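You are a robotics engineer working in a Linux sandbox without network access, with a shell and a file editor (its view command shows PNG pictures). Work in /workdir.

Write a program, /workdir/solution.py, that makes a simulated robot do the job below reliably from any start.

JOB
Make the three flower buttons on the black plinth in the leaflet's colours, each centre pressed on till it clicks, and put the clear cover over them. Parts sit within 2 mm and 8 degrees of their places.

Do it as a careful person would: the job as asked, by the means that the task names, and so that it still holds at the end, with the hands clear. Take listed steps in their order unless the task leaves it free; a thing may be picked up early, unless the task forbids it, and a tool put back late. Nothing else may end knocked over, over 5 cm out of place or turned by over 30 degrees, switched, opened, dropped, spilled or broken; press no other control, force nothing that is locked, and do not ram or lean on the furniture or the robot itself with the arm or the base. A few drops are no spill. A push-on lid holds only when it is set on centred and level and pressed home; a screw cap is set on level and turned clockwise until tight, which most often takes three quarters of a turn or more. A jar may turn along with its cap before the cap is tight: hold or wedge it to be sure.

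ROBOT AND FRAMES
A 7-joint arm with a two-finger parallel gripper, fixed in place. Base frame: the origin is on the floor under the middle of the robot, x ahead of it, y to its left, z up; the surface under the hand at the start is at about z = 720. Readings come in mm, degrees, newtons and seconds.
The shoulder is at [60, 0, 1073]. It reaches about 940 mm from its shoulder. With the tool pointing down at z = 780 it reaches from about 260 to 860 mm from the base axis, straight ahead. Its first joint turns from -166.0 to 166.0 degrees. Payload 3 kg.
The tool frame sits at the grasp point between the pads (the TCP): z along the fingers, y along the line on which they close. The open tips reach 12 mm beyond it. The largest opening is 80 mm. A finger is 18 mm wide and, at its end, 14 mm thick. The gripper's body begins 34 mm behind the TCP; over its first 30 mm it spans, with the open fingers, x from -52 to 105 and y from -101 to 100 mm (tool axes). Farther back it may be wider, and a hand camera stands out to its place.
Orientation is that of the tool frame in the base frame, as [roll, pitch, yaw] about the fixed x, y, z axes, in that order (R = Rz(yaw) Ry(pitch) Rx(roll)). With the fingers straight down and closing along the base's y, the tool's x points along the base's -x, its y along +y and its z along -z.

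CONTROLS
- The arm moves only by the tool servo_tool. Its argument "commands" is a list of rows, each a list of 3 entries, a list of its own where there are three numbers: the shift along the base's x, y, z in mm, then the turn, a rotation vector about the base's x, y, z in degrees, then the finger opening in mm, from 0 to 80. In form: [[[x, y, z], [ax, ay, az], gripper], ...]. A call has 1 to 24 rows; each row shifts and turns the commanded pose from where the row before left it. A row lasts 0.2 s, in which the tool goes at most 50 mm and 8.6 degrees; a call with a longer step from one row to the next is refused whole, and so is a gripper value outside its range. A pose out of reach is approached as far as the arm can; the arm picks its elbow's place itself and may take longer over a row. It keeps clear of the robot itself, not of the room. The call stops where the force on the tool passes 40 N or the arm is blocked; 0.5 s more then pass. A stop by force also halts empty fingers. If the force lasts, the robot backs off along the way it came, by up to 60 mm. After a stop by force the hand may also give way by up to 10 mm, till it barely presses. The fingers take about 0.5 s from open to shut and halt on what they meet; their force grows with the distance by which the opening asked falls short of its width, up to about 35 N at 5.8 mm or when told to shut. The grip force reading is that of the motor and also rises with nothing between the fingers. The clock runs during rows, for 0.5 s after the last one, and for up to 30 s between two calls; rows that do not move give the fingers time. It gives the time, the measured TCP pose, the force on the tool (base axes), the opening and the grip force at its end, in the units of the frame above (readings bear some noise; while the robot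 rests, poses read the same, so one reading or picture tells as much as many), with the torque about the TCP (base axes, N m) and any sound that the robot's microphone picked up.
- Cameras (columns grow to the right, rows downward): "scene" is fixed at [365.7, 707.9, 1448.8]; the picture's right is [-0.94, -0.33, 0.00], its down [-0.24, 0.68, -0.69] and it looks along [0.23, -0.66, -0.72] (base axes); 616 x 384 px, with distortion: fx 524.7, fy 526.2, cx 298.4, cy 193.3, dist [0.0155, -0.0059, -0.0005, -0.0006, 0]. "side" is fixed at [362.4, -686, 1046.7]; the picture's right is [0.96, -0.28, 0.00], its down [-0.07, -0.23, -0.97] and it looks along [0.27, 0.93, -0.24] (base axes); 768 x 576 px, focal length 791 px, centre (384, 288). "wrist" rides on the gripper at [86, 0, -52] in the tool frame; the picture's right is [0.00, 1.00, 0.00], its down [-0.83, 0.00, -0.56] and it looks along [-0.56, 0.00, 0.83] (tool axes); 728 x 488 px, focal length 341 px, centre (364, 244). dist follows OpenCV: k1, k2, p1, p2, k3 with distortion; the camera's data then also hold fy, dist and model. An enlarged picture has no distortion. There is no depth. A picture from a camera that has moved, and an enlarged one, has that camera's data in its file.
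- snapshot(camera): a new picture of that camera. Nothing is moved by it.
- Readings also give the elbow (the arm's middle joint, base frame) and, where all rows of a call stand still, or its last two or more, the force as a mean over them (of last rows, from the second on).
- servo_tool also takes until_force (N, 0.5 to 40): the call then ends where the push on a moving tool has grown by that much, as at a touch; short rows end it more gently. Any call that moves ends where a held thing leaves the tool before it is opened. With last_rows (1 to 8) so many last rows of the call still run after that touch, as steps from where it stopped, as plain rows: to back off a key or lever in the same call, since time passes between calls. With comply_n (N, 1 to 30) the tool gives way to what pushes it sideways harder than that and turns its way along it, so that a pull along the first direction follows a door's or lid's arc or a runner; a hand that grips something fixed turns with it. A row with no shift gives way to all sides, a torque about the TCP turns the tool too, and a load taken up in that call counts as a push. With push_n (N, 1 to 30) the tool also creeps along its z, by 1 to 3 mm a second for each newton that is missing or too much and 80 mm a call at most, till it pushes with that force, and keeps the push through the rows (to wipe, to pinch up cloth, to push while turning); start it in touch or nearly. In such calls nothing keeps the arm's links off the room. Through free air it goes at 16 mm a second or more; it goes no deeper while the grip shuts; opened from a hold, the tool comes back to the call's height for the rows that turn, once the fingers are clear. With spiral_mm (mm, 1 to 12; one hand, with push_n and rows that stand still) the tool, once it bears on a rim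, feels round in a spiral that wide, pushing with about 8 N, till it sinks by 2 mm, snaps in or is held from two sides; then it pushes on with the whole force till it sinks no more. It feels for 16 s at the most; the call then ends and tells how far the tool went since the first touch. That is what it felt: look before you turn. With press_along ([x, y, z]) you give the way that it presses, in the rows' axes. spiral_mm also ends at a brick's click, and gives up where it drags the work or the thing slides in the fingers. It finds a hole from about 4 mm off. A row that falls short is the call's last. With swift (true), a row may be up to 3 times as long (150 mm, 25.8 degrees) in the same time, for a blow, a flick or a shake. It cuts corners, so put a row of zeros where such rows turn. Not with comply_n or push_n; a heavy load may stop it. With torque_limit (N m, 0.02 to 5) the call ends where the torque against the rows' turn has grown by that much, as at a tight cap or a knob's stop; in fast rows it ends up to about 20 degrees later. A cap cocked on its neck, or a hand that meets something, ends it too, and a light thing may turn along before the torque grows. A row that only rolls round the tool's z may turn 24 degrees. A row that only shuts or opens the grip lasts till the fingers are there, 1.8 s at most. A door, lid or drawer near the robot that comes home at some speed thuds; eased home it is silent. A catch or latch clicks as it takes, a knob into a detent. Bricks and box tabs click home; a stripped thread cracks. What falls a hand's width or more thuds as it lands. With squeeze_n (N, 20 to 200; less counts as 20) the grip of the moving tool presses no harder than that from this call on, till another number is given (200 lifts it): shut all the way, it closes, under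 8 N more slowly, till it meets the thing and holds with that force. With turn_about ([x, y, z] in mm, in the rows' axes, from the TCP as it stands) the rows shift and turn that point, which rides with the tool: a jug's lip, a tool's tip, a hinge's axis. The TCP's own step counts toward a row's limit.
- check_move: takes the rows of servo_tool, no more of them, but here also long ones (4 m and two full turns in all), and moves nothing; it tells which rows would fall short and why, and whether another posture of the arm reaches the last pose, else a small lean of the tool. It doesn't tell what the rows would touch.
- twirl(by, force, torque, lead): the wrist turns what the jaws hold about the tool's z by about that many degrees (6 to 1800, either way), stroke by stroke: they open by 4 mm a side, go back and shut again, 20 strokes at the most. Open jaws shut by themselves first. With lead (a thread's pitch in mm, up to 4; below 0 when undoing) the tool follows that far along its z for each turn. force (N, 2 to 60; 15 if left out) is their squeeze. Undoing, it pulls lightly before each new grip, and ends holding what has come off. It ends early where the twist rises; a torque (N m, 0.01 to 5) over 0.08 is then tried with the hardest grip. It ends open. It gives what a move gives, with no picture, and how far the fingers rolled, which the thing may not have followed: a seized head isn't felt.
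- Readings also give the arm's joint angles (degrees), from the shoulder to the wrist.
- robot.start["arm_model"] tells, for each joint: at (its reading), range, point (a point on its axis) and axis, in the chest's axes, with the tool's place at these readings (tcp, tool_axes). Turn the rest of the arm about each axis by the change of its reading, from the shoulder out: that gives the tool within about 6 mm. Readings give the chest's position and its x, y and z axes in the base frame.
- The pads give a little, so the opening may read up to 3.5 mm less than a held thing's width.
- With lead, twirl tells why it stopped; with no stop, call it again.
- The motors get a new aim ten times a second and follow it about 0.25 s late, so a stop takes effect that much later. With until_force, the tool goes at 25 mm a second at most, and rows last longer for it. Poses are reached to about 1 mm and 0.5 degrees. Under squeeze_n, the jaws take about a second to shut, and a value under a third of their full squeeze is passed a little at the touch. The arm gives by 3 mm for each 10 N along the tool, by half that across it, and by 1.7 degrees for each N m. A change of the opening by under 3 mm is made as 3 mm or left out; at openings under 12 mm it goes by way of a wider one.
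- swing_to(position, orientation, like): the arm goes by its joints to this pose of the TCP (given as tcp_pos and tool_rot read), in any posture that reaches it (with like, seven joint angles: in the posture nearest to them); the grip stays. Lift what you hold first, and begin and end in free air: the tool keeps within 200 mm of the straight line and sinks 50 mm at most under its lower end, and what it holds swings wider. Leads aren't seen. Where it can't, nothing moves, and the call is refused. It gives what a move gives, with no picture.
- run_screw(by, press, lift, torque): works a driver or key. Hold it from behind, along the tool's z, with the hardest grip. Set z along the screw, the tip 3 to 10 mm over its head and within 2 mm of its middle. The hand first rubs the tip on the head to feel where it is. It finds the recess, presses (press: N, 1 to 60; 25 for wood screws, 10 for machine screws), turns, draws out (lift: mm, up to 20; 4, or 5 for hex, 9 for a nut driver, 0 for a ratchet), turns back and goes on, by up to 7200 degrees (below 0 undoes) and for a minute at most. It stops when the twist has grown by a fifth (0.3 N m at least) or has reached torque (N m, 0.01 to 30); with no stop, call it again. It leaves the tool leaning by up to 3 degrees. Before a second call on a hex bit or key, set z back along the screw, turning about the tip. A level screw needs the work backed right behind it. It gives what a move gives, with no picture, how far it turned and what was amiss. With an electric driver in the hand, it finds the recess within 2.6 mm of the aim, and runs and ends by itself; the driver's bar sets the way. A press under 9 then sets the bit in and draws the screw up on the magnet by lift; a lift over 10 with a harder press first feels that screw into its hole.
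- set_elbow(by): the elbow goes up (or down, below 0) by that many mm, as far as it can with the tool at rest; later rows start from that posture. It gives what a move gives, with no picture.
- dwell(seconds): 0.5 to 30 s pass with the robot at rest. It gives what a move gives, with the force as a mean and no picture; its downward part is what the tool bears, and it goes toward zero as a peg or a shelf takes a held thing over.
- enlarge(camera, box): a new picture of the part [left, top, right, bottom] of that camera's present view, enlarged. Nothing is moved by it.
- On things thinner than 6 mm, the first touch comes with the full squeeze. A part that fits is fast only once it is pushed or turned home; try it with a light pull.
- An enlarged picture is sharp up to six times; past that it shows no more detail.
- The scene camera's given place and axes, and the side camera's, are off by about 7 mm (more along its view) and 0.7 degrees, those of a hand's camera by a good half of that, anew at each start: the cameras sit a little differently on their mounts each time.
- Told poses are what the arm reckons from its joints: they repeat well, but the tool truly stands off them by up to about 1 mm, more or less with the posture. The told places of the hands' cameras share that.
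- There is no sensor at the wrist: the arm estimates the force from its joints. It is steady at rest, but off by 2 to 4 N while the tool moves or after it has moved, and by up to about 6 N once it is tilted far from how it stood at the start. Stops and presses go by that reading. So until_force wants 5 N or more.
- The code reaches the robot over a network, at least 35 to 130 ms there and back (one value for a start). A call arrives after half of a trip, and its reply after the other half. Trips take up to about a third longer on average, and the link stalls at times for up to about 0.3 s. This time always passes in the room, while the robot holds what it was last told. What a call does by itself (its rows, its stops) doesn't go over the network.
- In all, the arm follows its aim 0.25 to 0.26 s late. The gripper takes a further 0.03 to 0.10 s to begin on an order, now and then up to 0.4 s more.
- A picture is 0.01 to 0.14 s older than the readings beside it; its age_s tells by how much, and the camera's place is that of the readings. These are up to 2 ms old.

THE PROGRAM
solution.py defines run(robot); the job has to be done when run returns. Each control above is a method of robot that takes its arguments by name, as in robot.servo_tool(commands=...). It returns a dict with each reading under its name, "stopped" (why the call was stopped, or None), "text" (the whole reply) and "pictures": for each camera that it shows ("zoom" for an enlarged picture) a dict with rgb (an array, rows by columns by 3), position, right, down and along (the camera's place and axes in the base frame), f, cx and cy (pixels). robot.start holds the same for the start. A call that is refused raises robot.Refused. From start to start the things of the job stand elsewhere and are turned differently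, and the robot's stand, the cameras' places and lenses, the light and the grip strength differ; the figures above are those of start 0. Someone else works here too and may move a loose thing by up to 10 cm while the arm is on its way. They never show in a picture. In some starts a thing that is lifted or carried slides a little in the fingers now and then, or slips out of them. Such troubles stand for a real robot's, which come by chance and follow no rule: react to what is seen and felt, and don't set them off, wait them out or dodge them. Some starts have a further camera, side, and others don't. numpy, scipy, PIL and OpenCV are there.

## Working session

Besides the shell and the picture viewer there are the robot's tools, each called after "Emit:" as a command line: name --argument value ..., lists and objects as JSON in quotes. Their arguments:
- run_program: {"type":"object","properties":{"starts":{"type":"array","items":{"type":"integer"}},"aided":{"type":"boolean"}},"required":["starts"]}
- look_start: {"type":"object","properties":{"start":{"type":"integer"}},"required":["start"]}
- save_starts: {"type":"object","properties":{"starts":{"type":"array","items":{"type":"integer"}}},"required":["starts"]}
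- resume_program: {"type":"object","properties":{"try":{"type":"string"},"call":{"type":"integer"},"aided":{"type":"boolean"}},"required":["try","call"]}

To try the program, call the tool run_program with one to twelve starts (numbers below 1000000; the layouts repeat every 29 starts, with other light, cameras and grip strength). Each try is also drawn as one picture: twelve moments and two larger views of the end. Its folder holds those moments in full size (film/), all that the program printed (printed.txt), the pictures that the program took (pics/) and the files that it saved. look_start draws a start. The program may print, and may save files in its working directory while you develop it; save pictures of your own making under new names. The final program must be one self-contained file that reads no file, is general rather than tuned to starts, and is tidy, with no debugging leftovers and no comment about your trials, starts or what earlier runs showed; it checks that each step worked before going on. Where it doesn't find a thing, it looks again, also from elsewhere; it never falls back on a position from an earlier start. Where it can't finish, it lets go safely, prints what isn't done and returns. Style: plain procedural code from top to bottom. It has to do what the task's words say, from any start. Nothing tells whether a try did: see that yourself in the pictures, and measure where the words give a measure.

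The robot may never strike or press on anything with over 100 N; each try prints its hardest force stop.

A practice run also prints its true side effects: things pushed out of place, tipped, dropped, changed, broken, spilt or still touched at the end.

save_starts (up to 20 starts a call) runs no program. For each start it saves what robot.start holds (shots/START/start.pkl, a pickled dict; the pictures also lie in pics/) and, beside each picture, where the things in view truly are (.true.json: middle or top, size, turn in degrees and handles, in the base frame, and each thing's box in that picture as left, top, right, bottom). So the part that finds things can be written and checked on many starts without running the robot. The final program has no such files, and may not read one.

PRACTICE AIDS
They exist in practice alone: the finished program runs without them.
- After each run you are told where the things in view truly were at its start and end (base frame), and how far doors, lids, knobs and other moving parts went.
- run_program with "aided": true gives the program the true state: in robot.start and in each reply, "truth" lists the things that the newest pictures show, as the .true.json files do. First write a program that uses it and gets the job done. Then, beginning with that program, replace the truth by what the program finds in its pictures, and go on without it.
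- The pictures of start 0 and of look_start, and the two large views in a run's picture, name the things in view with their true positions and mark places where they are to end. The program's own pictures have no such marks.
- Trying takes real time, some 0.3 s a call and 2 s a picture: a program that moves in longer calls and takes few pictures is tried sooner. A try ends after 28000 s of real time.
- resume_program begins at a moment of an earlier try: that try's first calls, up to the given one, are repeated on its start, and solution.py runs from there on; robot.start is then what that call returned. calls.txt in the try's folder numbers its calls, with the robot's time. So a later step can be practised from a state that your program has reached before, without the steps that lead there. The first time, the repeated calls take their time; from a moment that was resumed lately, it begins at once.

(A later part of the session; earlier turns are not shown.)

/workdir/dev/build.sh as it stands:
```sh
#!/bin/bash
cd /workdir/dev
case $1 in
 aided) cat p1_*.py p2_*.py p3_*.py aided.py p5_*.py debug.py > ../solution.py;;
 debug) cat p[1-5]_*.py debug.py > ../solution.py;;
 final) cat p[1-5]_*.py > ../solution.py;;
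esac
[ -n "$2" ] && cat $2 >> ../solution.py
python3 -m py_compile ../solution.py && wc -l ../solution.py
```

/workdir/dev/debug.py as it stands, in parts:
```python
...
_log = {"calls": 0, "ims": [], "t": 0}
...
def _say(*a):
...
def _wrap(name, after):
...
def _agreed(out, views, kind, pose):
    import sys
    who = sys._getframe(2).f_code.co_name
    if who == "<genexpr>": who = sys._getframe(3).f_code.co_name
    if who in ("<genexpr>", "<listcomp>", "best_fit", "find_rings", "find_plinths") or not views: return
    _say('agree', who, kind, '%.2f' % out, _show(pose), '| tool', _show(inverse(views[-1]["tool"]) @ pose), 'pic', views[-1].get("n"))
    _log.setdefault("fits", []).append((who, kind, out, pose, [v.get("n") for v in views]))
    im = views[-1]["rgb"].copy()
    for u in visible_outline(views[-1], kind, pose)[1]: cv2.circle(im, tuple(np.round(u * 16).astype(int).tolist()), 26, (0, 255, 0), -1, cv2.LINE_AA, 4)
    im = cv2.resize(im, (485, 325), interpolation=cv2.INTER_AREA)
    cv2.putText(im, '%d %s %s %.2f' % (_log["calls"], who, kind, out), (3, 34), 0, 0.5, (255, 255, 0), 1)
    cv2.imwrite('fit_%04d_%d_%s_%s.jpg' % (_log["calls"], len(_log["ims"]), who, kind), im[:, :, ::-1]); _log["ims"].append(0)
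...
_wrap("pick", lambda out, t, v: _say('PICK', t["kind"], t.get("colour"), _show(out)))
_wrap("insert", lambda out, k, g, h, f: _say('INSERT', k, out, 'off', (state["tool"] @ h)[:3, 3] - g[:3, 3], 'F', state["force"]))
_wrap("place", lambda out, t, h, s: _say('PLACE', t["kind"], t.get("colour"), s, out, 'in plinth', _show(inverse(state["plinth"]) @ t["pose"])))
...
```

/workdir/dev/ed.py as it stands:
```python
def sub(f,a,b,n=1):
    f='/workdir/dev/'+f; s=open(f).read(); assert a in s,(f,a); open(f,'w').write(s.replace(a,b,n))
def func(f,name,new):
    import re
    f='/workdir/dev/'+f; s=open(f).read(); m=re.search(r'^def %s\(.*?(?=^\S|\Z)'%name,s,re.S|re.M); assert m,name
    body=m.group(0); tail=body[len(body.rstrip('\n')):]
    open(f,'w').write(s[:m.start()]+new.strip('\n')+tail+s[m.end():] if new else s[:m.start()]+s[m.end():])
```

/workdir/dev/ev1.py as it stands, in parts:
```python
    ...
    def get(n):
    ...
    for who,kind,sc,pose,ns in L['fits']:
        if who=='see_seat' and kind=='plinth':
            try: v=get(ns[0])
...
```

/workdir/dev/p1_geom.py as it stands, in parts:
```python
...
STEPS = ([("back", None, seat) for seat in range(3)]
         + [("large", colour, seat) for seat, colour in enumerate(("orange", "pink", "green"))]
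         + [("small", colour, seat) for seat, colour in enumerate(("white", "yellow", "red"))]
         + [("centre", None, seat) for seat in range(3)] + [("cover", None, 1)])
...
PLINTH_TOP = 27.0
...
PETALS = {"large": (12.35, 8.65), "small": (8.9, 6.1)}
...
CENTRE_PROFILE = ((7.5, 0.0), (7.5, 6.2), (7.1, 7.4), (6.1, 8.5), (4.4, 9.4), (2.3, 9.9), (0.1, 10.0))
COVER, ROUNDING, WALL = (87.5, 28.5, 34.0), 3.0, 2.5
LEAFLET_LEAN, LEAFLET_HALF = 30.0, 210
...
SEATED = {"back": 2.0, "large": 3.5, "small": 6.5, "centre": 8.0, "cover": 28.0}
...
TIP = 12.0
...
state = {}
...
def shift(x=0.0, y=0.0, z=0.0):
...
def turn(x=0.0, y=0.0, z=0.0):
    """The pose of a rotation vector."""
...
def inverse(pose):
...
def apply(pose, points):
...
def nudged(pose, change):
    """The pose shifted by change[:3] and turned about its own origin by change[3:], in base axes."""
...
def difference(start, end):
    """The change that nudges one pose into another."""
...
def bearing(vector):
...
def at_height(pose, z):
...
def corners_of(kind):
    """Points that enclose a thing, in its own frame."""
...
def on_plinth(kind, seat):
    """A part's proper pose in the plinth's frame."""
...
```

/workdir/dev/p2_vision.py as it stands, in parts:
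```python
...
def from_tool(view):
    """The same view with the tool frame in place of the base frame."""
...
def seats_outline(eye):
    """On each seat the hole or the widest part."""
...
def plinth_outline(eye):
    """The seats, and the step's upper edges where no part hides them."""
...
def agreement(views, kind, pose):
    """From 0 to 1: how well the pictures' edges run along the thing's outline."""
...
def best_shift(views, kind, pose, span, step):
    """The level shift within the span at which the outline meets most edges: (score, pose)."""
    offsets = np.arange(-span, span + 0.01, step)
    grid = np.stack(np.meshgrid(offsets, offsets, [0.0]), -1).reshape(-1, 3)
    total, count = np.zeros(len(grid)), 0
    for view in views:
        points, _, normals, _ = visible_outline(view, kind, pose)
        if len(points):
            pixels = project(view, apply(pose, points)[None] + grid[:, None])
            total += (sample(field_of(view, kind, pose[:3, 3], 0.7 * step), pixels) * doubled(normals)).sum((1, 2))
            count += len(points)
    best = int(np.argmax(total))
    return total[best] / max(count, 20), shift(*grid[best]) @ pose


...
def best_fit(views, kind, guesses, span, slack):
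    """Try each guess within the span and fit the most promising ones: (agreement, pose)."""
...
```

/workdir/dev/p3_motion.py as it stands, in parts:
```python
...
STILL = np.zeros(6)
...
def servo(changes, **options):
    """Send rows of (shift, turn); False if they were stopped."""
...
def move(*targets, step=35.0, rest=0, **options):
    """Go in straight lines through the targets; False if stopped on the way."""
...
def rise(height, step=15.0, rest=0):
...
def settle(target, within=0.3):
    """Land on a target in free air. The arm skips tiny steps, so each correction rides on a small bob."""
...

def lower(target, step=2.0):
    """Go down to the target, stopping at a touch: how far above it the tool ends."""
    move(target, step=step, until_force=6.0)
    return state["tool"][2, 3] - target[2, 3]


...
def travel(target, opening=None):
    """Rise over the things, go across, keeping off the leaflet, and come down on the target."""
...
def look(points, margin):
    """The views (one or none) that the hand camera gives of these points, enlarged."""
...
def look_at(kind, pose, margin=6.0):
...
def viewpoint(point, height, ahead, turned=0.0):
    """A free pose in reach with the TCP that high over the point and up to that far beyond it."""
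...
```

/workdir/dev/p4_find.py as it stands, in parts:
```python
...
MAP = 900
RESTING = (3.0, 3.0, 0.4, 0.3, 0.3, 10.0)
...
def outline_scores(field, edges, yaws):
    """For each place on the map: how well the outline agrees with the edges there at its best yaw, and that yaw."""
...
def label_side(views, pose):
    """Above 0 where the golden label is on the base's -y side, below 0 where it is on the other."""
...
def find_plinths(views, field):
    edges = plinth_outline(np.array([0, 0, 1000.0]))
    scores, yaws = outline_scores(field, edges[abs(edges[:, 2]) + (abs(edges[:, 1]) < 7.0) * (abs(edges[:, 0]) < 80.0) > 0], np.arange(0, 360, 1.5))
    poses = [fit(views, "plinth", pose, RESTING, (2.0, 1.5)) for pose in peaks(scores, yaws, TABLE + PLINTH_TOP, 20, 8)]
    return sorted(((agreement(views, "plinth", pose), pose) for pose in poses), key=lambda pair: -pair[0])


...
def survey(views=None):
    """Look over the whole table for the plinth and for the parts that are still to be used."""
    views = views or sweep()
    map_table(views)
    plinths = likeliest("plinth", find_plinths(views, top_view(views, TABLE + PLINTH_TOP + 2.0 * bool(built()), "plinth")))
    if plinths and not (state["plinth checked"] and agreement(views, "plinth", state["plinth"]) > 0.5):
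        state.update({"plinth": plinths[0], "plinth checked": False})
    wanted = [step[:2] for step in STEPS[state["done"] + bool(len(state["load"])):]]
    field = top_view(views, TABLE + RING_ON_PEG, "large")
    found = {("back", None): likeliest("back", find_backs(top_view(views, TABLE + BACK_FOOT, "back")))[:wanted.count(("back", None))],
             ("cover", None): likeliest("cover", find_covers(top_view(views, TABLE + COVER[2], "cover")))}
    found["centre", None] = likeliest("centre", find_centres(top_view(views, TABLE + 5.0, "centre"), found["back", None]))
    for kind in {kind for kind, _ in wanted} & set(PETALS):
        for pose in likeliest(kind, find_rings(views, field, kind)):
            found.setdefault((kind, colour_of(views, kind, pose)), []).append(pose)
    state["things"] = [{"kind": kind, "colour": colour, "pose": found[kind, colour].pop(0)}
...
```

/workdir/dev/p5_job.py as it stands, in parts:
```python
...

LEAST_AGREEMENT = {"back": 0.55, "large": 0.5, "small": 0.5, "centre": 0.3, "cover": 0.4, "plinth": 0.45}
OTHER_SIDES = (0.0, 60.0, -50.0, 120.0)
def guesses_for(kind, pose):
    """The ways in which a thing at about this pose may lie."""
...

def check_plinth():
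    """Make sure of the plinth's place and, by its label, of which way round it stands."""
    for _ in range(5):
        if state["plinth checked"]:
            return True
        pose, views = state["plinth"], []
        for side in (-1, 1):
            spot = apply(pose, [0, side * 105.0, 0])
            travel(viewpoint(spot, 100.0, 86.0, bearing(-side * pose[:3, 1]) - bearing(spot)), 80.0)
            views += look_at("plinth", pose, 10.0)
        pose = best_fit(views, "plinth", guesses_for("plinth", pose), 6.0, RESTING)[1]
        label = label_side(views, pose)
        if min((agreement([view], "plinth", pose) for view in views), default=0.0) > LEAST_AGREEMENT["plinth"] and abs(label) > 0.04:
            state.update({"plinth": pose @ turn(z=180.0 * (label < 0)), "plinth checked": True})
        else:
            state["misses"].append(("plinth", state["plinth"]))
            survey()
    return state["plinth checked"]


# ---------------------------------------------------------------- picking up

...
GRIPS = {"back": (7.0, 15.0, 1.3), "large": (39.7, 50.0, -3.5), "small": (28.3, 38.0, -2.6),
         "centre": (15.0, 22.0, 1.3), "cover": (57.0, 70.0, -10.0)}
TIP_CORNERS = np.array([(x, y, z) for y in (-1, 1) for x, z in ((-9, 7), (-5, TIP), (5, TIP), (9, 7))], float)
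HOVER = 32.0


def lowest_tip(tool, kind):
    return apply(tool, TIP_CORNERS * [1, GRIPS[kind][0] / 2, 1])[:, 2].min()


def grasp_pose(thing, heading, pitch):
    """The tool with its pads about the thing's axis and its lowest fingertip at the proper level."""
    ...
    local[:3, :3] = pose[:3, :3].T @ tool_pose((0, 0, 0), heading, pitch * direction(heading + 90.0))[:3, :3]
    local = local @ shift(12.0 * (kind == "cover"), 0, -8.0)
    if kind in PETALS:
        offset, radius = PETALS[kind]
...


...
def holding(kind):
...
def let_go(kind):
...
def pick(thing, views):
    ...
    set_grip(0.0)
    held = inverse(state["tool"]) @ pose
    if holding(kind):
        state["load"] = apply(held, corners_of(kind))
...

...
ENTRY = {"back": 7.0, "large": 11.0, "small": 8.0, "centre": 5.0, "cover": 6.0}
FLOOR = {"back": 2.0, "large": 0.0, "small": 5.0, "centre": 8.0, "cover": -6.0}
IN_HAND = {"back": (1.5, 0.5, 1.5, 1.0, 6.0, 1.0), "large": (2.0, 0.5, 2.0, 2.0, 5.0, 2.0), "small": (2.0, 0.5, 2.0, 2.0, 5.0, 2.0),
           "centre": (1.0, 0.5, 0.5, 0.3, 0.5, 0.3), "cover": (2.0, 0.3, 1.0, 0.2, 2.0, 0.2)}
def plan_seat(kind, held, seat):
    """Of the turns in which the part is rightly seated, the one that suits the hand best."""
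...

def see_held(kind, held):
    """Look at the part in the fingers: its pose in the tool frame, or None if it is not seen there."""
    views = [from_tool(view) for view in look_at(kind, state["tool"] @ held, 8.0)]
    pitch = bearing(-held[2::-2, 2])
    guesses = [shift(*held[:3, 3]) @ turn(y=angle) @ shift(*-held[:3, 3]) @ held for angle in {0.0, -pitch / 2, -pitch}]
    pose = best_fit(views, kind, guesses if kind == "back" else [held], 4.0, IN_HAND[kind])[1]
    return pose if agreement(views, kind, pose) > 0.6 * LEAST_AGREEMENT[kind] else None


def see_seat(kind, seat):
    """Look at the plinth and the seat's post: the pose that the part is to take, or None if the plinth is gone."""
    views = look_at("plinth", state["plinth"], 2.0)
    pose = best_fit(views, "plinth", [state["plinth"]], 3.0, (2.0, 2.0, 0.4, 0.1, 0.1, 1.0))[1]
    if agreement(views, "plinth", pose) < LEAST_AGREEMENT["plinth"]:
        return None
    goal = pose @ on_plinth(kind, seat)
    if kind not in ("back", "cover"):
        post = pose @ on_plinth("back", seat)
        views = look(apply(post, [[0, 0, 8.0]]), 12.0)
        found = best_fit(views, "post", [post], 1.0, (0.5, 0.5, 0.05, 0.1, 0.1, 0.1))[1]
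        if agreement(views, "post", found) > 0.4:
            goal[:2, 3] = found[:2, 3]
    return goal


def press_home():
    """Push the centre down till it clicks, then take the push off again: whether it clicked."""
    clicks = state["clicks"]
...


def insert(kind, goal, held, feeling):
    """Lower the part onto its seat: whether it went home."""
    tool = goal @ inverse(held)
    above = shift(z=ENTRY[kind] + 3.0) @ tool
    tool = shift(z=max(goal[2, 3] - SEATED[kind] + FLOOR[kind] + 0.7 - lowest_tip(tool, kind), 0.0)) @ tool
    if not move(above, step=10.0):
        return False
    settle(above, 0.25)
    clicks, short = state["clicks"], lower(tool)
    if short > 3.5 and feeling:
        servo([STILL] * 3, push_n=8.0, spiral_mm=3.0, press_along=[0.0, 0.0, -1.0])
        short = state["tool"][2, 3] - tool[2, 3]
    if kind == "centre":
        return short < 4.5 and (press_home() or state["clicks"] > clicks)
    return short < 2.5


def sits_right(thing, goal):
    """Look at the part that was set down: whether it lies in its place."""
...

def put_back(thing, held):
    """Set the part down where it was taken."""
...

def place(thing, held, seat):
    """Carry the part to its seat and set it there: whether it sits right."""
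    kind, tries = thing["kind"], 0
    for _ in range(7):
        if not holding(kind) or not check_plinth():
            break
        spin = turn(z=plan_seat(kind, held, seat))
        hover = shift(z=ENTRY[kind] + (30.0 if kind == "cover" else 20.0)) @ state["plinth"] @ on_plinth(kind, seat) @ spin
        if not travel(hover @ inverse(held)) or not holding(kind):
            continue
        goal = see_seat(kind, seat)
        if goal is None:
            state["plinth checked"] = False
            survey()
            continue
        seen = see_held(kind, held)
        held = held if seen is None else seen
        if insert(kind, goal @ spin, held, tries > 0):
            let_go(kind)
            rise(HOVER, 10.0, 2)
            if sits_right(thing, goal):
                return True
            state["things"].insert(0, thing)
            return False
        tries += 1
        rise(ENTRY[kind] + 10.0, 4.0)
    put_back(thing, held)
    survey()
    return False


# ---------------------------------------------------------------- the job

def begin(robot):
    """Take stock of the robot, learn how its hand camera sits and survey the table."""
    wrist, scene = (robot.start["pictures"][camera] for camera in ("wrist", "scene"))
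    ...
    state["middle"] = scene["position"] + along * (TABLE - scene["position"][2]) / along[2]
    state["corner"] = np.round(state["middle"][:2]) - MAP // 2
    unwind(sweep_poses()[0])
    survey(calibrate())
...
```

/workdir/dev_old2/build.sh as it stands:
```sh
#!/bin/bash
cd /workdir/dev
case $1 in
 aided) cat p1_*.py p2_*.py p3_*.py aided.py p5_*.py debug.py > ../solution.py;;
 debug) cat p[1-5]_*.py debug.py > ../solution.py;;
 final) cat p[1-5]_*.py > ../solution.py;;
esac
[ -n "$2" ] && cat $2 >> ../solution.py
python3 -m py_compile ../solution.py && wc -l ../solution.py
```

View /workdir/dev/m.png

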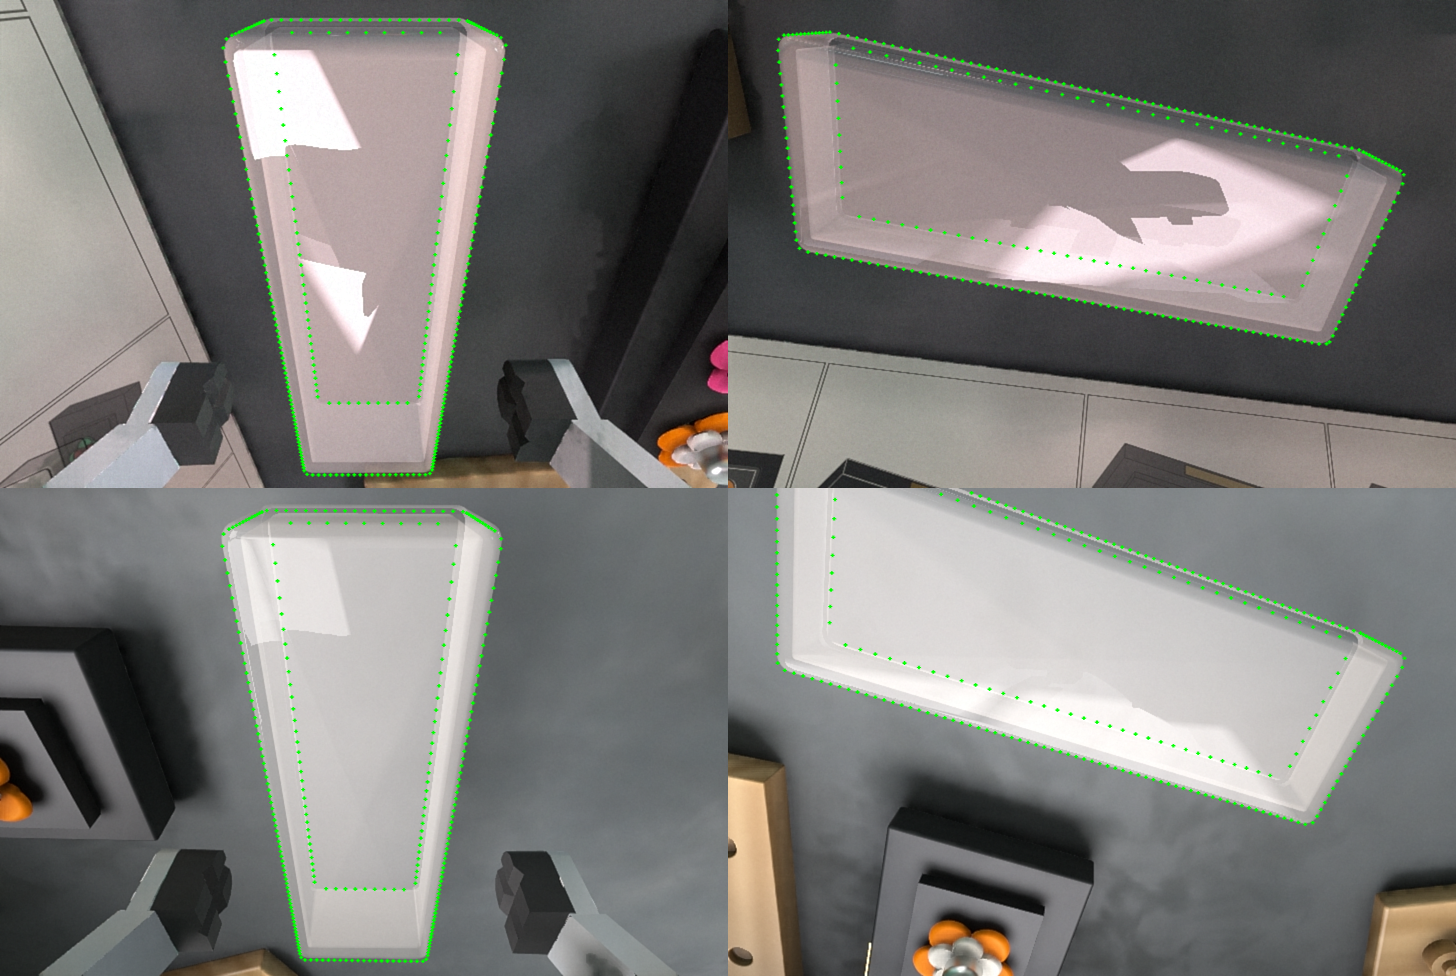

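```bash
cd /workdir/dev
python3 - <<'E'
exec(open('ed.py').read())
sub('p1_geom.py','(87.5, 28.5, 34.0), 3.0, 2.5','(87.5, 28.5, 34.0), 2.5, 3.0')
sub('p2_vision.py','''    offsets = np.arange(-span, span + 0.01, step)
    grid = np.stack(np.meshgrid(offsets, offsets, [0.0]), -1).reshape(-1, 3)''','''    offsets = [np.arange(-(reach // step), reach // step + 1) * step for reach in np.broadcast_to(span, 2)]
    grid = np.stack(np.meshgrid(*offsets, [0.0]), -1).reshape(-1, 3)''')
sub('p2_vision.py','The level shift within the span at which','The level shift within the span (one for both x and y, or one each) at which')
sub('p3_motion.py','''def lower(target, step=2.0):
    """Go down to the target, stopping at a touch: how far above it the tool ends."""
    move(target, step=step, until_force=6.0)''','''def lower(target, step=2.0, force=6.0):
    """Go down to the target, stopping at a touch: how far above it the tool ends."""
    move(target, step=step, until_force=force)''')
sub('p4_find.py','''    if plinths and not (state["plinth checked"] and agreement(views, "plinth", state["plinth"]) > 0.5):
        state.update({"plinth": plinths[0], "plinth checked": False})''','''    if plinths and not (state["plinth checked"] and agreement(views, "seats", state["plinth"]) > 0.5):
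        state.update({"plinth": plinths[0], "plinth checked": False})''')
sub('p4_find.py','''    edges = plinth_outline(np.array([0, 0, 1000.0]))
    scores, yaws = outline_scores(field, edges[abs(edges[:, 2]) + (abs(edges[:, 1]) < 7.0) * (abs(edges[:, 0]) < 80.0) > 0], np.arange(0, 360, 1.5))''','''    scores, yaws = outline_scores(field, seats_outline(np.array([0, 0, 1000.0])), np.arange(0, 360, 1.5))''')
sub('p5_job.py','"cover": 0.4, "plinth": 0.45}','"cover": 0.45, "seats": 0.33}')
func('p5_job.py','check_plinth','''
def check_plinth():
    """Make sure of the plinth's place and, by its label and the parts on it, of which way round it stands."""
    for _ in range(5):
        if state["plinth checked"]:
            return True
        pose, views = state["plinth"], []
        for side in (-1, 1):
            spot = apply(pose, [0, side * 105.0, 0])
            travel(viewpoint(spot, 100.0, 86.0, bearing(-side * pose[:3, 1]) - bearing(spot)), 80.0)
            views += look_at("plinth", pose, 10.0)
        pose = best_fit(views, "plinth", guesses_for("plinth", pose) + guesses_for("plinth", pose @ turn(z=180.0)), 6.0, RESTING)[1]
        sureness = label_side(views, pose) + agreement(views, "seats", pose) - agreement(views, "seats", pose @ turn(z=180.0))
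        pose = pose @ turn(z=180.0 * (sureness < 0))
        if abs(sureness) > 0.04 and min((agreement([view], "seats", pose) for view in views), default=0.0) > LEAST_AGREEMENT["seats"]:
            state.update({"plinth": pose, "plinth checked": True})
        else:
            state["misses"].append(("plinth", state["plinth"]))
            survey()
    return state["plinth checked"]
''')
sub('p5_job.py','''TIP_CORNERS = np.array([(x, y, z) for y in (-1, 1) for x, z in ((-9, 7), (-5, TIP), (5, TIP), (9, 7))], float)
''','')
func('p5_job.py','lowest_tip','''
def lowest_tip(tool, kind):
    return apply(tool, [(x, y * GRIPS[kind][0] / 2, TIP) for x in (-9.0, 9.0) for y in (-1, 1)])[:, 2].min()
''')
sub('p5_job.py','''"centre": (15.0, 22.0, 1.3)''','''"centre": (15.0, 22.0, 1.0)''')
sub('p5_job.py','''    local = local @ shift(12.0 * (kind == "cover"), 0, -8.0)
''','''    # With a leaning tool, the low centre is only reached by the pads' lower corner.
    aside = {"cover": 12.0, "centre": -np.sign(pitch) * np.clip(0.13 * (abs(pitch) - 12.0), 0.0, 3.0)}.get(kind, 0.0)
    local = local @ shift(aside, 0, -8.0)
''')
sub('p5_job.py','''    held = inverse(state["tool"]) @ pose
    if holding(kind):''','''    held = inverse(tool) @ pose
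    held[0:3:2, 3] = (inverse(state["tool"]) @ pose)[0:3:2, 3]
    if holding(kind):''')
func('p5_job.py','see_held','''
def see_held(kind, held):
    """Look at the part in the fingers, where it may have slid or swung: its pose in the tool frame, or None if unseen."""
    views = [from_tool(view) for view in look_at(kind, state["tool"] @ held, 10.0)]
    pitch = bearing(-held[2::-2, 2]) * (kind == "back")
    guesses = [nudged(held, [0, 0, sunk, 0, angle, 0]) for sunk in (0.0, 3.0, 6.0) for angle in {0.0, -pitch / 2, -pitch}]
    pose = best_fit(views, kind, guesses, (6.0, 1.0), IN_HAND[kind])[1]
    return pose if agreement(views, kind, pose) > 0.6 * LEAST_AGREEMENT[kind] else None
''')
func('p5_job.py','see_seat','''
def see_seat(kind, seat):
    """Look at the plinth, which is easily pushed, and at the seat's post: the part's proper pose, or None if the plinth is gone."""
    views = look_at("plinth", state["plinth"], 4.0)
    guesses = [state["plinth"] @ turn(z=yaw) for yaw in (-3.0, -1.5, 0.0, 1.5, 3.0)]
    pose = best_fit(views, "plinth", guesses, 5.0, (2.0, 2.0, 0.4, 0.1, 0.1, 1.0))[1]
    if agreement(views, "seats", pose) < LEAST_AGREEMENT["seats"]:
        return None
    state["plinth"] = nudged(state["plinth"], difference(state["plinth"], pose) * [1, 1, 0, 0, 0, 1])
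    goal = pose @ on_plinth(kind, seat)
    if kind not in ("back", "cover"):
        post = pose @ on_plinth("back", seat)
        views = look(apply(post, [[0, 0, 8.0]]), 12.0)
        found = best_fit(views, "post", [post], 2.0, (0.5, 0.5, 0.05, 0.1, 0.1, 0.1))[1]
        if agreement(views, "post", found) > 0.4:
            goal[:2, 3] = found[:2, 3]
    return goal
''')
func('p5_job.py','insert','''
def insert(kind, goal, held, feeling):
    """Lower the part onto its seat, feeling round for it if told to: whether it went home."""
    tool = goal @ inverse(held)
    above = shift(z=ENTRY[kind] + 3.0) @ tool
    bottom = tool[2, 3] + max(goal[2, 3] - SEATED[kind] + FLOOR[kind] + 0.7 - lowest_tip(tool, kind), 0.0)
    near = 3.5 if kind in ("back", "centre") else 2.5
    if not move(above, step=10.0):
        return False
    settle(above, 0.25)
    short = lower(at_height(tool, bottom))
    if short > near and holding(kind):
        short = lower(at_height(state["tool"], bottom), 1.0, 12.0)
    if short > max(near, ENTRY[kind] - 3.0) and feeling and holding(kind):
        servo([STILL] * 3, push_n=8.0, spiral_mm=3.0, press_along=[0.0, 0.0, -1.0])
        short = state["tool"][2, 3] - bottom
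    return short < near and holding(kind)
''')
func('p5_job.py','press_home','''
def press_home(clicks):
    """Push the centre down till it has clicked and bears firmly: whether it clicked since the given count."""
    for _ in range(8):
        if state["force"][2] > (9.0 if state["clicks"] > clicks else 28.0) or not servo([np.array([0, 0, -1.5, 0, 0, 0])]):
            break
    return state["clicks"] > clicks
''')
func('p5_job.py','sits_right','''
def sits_right(thing, seat):
    """Look at the part that was set down: whether it lies in its place."""
    kind = thing["kind"]
    goal = see_seat(kind, seat)
    goal = state["plinth"] @ on_plinth(kind, seat) if goal is None else goal
    views = look_at(kind, goal)
    turns = range(-36, 36, 6) if kind in PETALS else [0]
    pose = best_fit(views, kind, [goal @ turn(z=yaw) for yaw in turns], 4.0, (1.0, 1.0, 0.3, 1.0, 1.0, 5.0))[1]
    thing["pose"], miss = pose, difference(goal, pose)
    return (agreement(views, kind, pose) > 0.6 * LEAST_AGREEMENT[kind] and np.hypot(*miss[:2]) < (3.5 if kind == "cover" else 2.0)
            and (kind not in PETALS or abs(miss[5]) < 6.0))
''')
func('p5_job.py','place','''
def place(thing, held, seat):
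    """Carry the part to its seat and set it there: whether it sits right."""
    kind, tries, clicks = thing["kind"], 0, state["clicks"]
    for _ in range(7):
        if not holding(kind) or not check_plinth():
            break
        spin = turn(z=plan_seat(kind, held, seat))
        hover = shift(z=ENTRY[kind] + (30.0 if kind == "cover" else 20.0)) @ state["plinth"] @ on_plinth(kind, seat) @ spin
        if not travel(hover @ inverse(held)) or not holding(kind):
            continue
        goal = see_seat(kind, seat)
        if goal is None:
            state["plinth checked"] = False
            survey()
            continue
        seen = see_held(kind, held)
        held = held if seen is None else seen
        state["load"] = apply(held, corners_of(kind))
        home = insert(kind, goal @ spin, held, tries > 1)
        if kind == "centre":
            home = (home or state["clicks"] > clicks) and press_home(clicks)
        if home:
            let_go(kind)
            rise(HOVER, 10.0, 2)
            if kind == "centre" or sits_right(thing, seat):
                return True
            state["things"].insert(0, thing)
            return False
        tries += 1
        rise(ENTRY[kind] + 10.0, 4.0)
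    put_back(thing, held)
    survey()
    return False
''')
sub('p5_job.py','''    state["corner"] = np.round(state["middle"][:2]) - MAP // 2
''','''    state.update({"corner": np.round(state["middle"][:2]) - MAP // 2, "plinth": shift(*state["middle"] + [0, 0, PLINTH_TOP])})
''')
sub('debug.py','''    if who == "<genexpr>": who = sys._getframe(3).f_code.co_name
''','''    if who == "<genexpr>": who = sys._getframe(3).f_code.co_name
    if who == "check_plinth" and len(views) > 1: return
''')
E
cat > t3.py <<'E'
exec(open('off.py').read())
state.update(leaflet=None)
for p in (-30,-15,0,20,30):
    t={"kind":"centre","pose":shift(0,0,720)}; g=grasp_pose(t,0.0,p); c=apply(g,[(-9,0,12),(9,0,12)]); print(p,c[np.argmin(c[:,2])],(inverse(g)@t["pose"])[:3,3])
E
python3 t3.py; ./build.sh debug
```

```text
-30 [ -7.82  -0.   721.  ] [ 2.73  0.   16.78]
-15 [ -8.03  -0.   721.  ] [ 1.5   0.   15.05]
0 [  9.   0. 721.] [ 0.  0. 13.]
20 [  8.07   0.   721.  ] [-1.76 -0.   15.7 ]
30 [  7.82   0.   721.  ] [-2.73 -0.   16.78]
1476 ../solution.py
```

```bash
cd /workdir/dev; python3 - <<'E'
exec(open('ed.py').read())
sub('p5_job.py','"centre": -np.sign(pitch) * np.clip(0.13 * (abs(pitch) - 12.0), 0.0, 3.0)','"centre": np.sign(pitch) * np.clip(0.14 * (abs(pitch) - 12.0), 0.0, 3.0)')
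sub('debug.py','''_wrap("insert",''','''def _lost(out, kind):
    import sys
    if not out and len(state["load"]) and not _log.get("lost") and sys._getframe(2).f_code.co_name != "pick":
        _log["lost"] = True; _say('NOTE LOST', kind, state["tool"][:3, 3])
        if state["robot"].start.get("truth"):
            T = state["robot"]._r.snapshot(camera="scene").get("truth", []) + state["robot"]._r.snapshot(camera="wrist").get("truth", [])
            key = {"back": "button back", "centre": "button centre", "cover": "cover"}.get(kind, str(STEPS[state["done"]][1]) + " petal")
            T = sorted((t for t in T if key in t["name"]), key=lambda t: np.linalg.norm(np.array(t["centre"]) - state["tool"][:3, 3]))
            _say('DROP', kind, 'from', np.round(state["tool"][:3, 3]), 'to', [(t["centre"], t.get("tilt")) for t in T[:1]])
    if out: _log["lost"] = False
_wrap("holding", _lost)
_wrap("insert",''')
E
python3 t3.py; ./build.sh debug
```

```text
-30 [ -3.61  -0.   721.  ] [ 6.37  0.   14.67]
-15 [ -7.25  -0.   721.  ] [ 2.25  0.   14.84]
0 [  9.   0. 721.] [ 0.  0. 13.]
20 [  6.04   0.   721.  ] [-3.67 -0.   15.  ]
30 [  3.61   0.   721.  ] [-6.37 -0.   14.67]
1487 ../solution.py
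```

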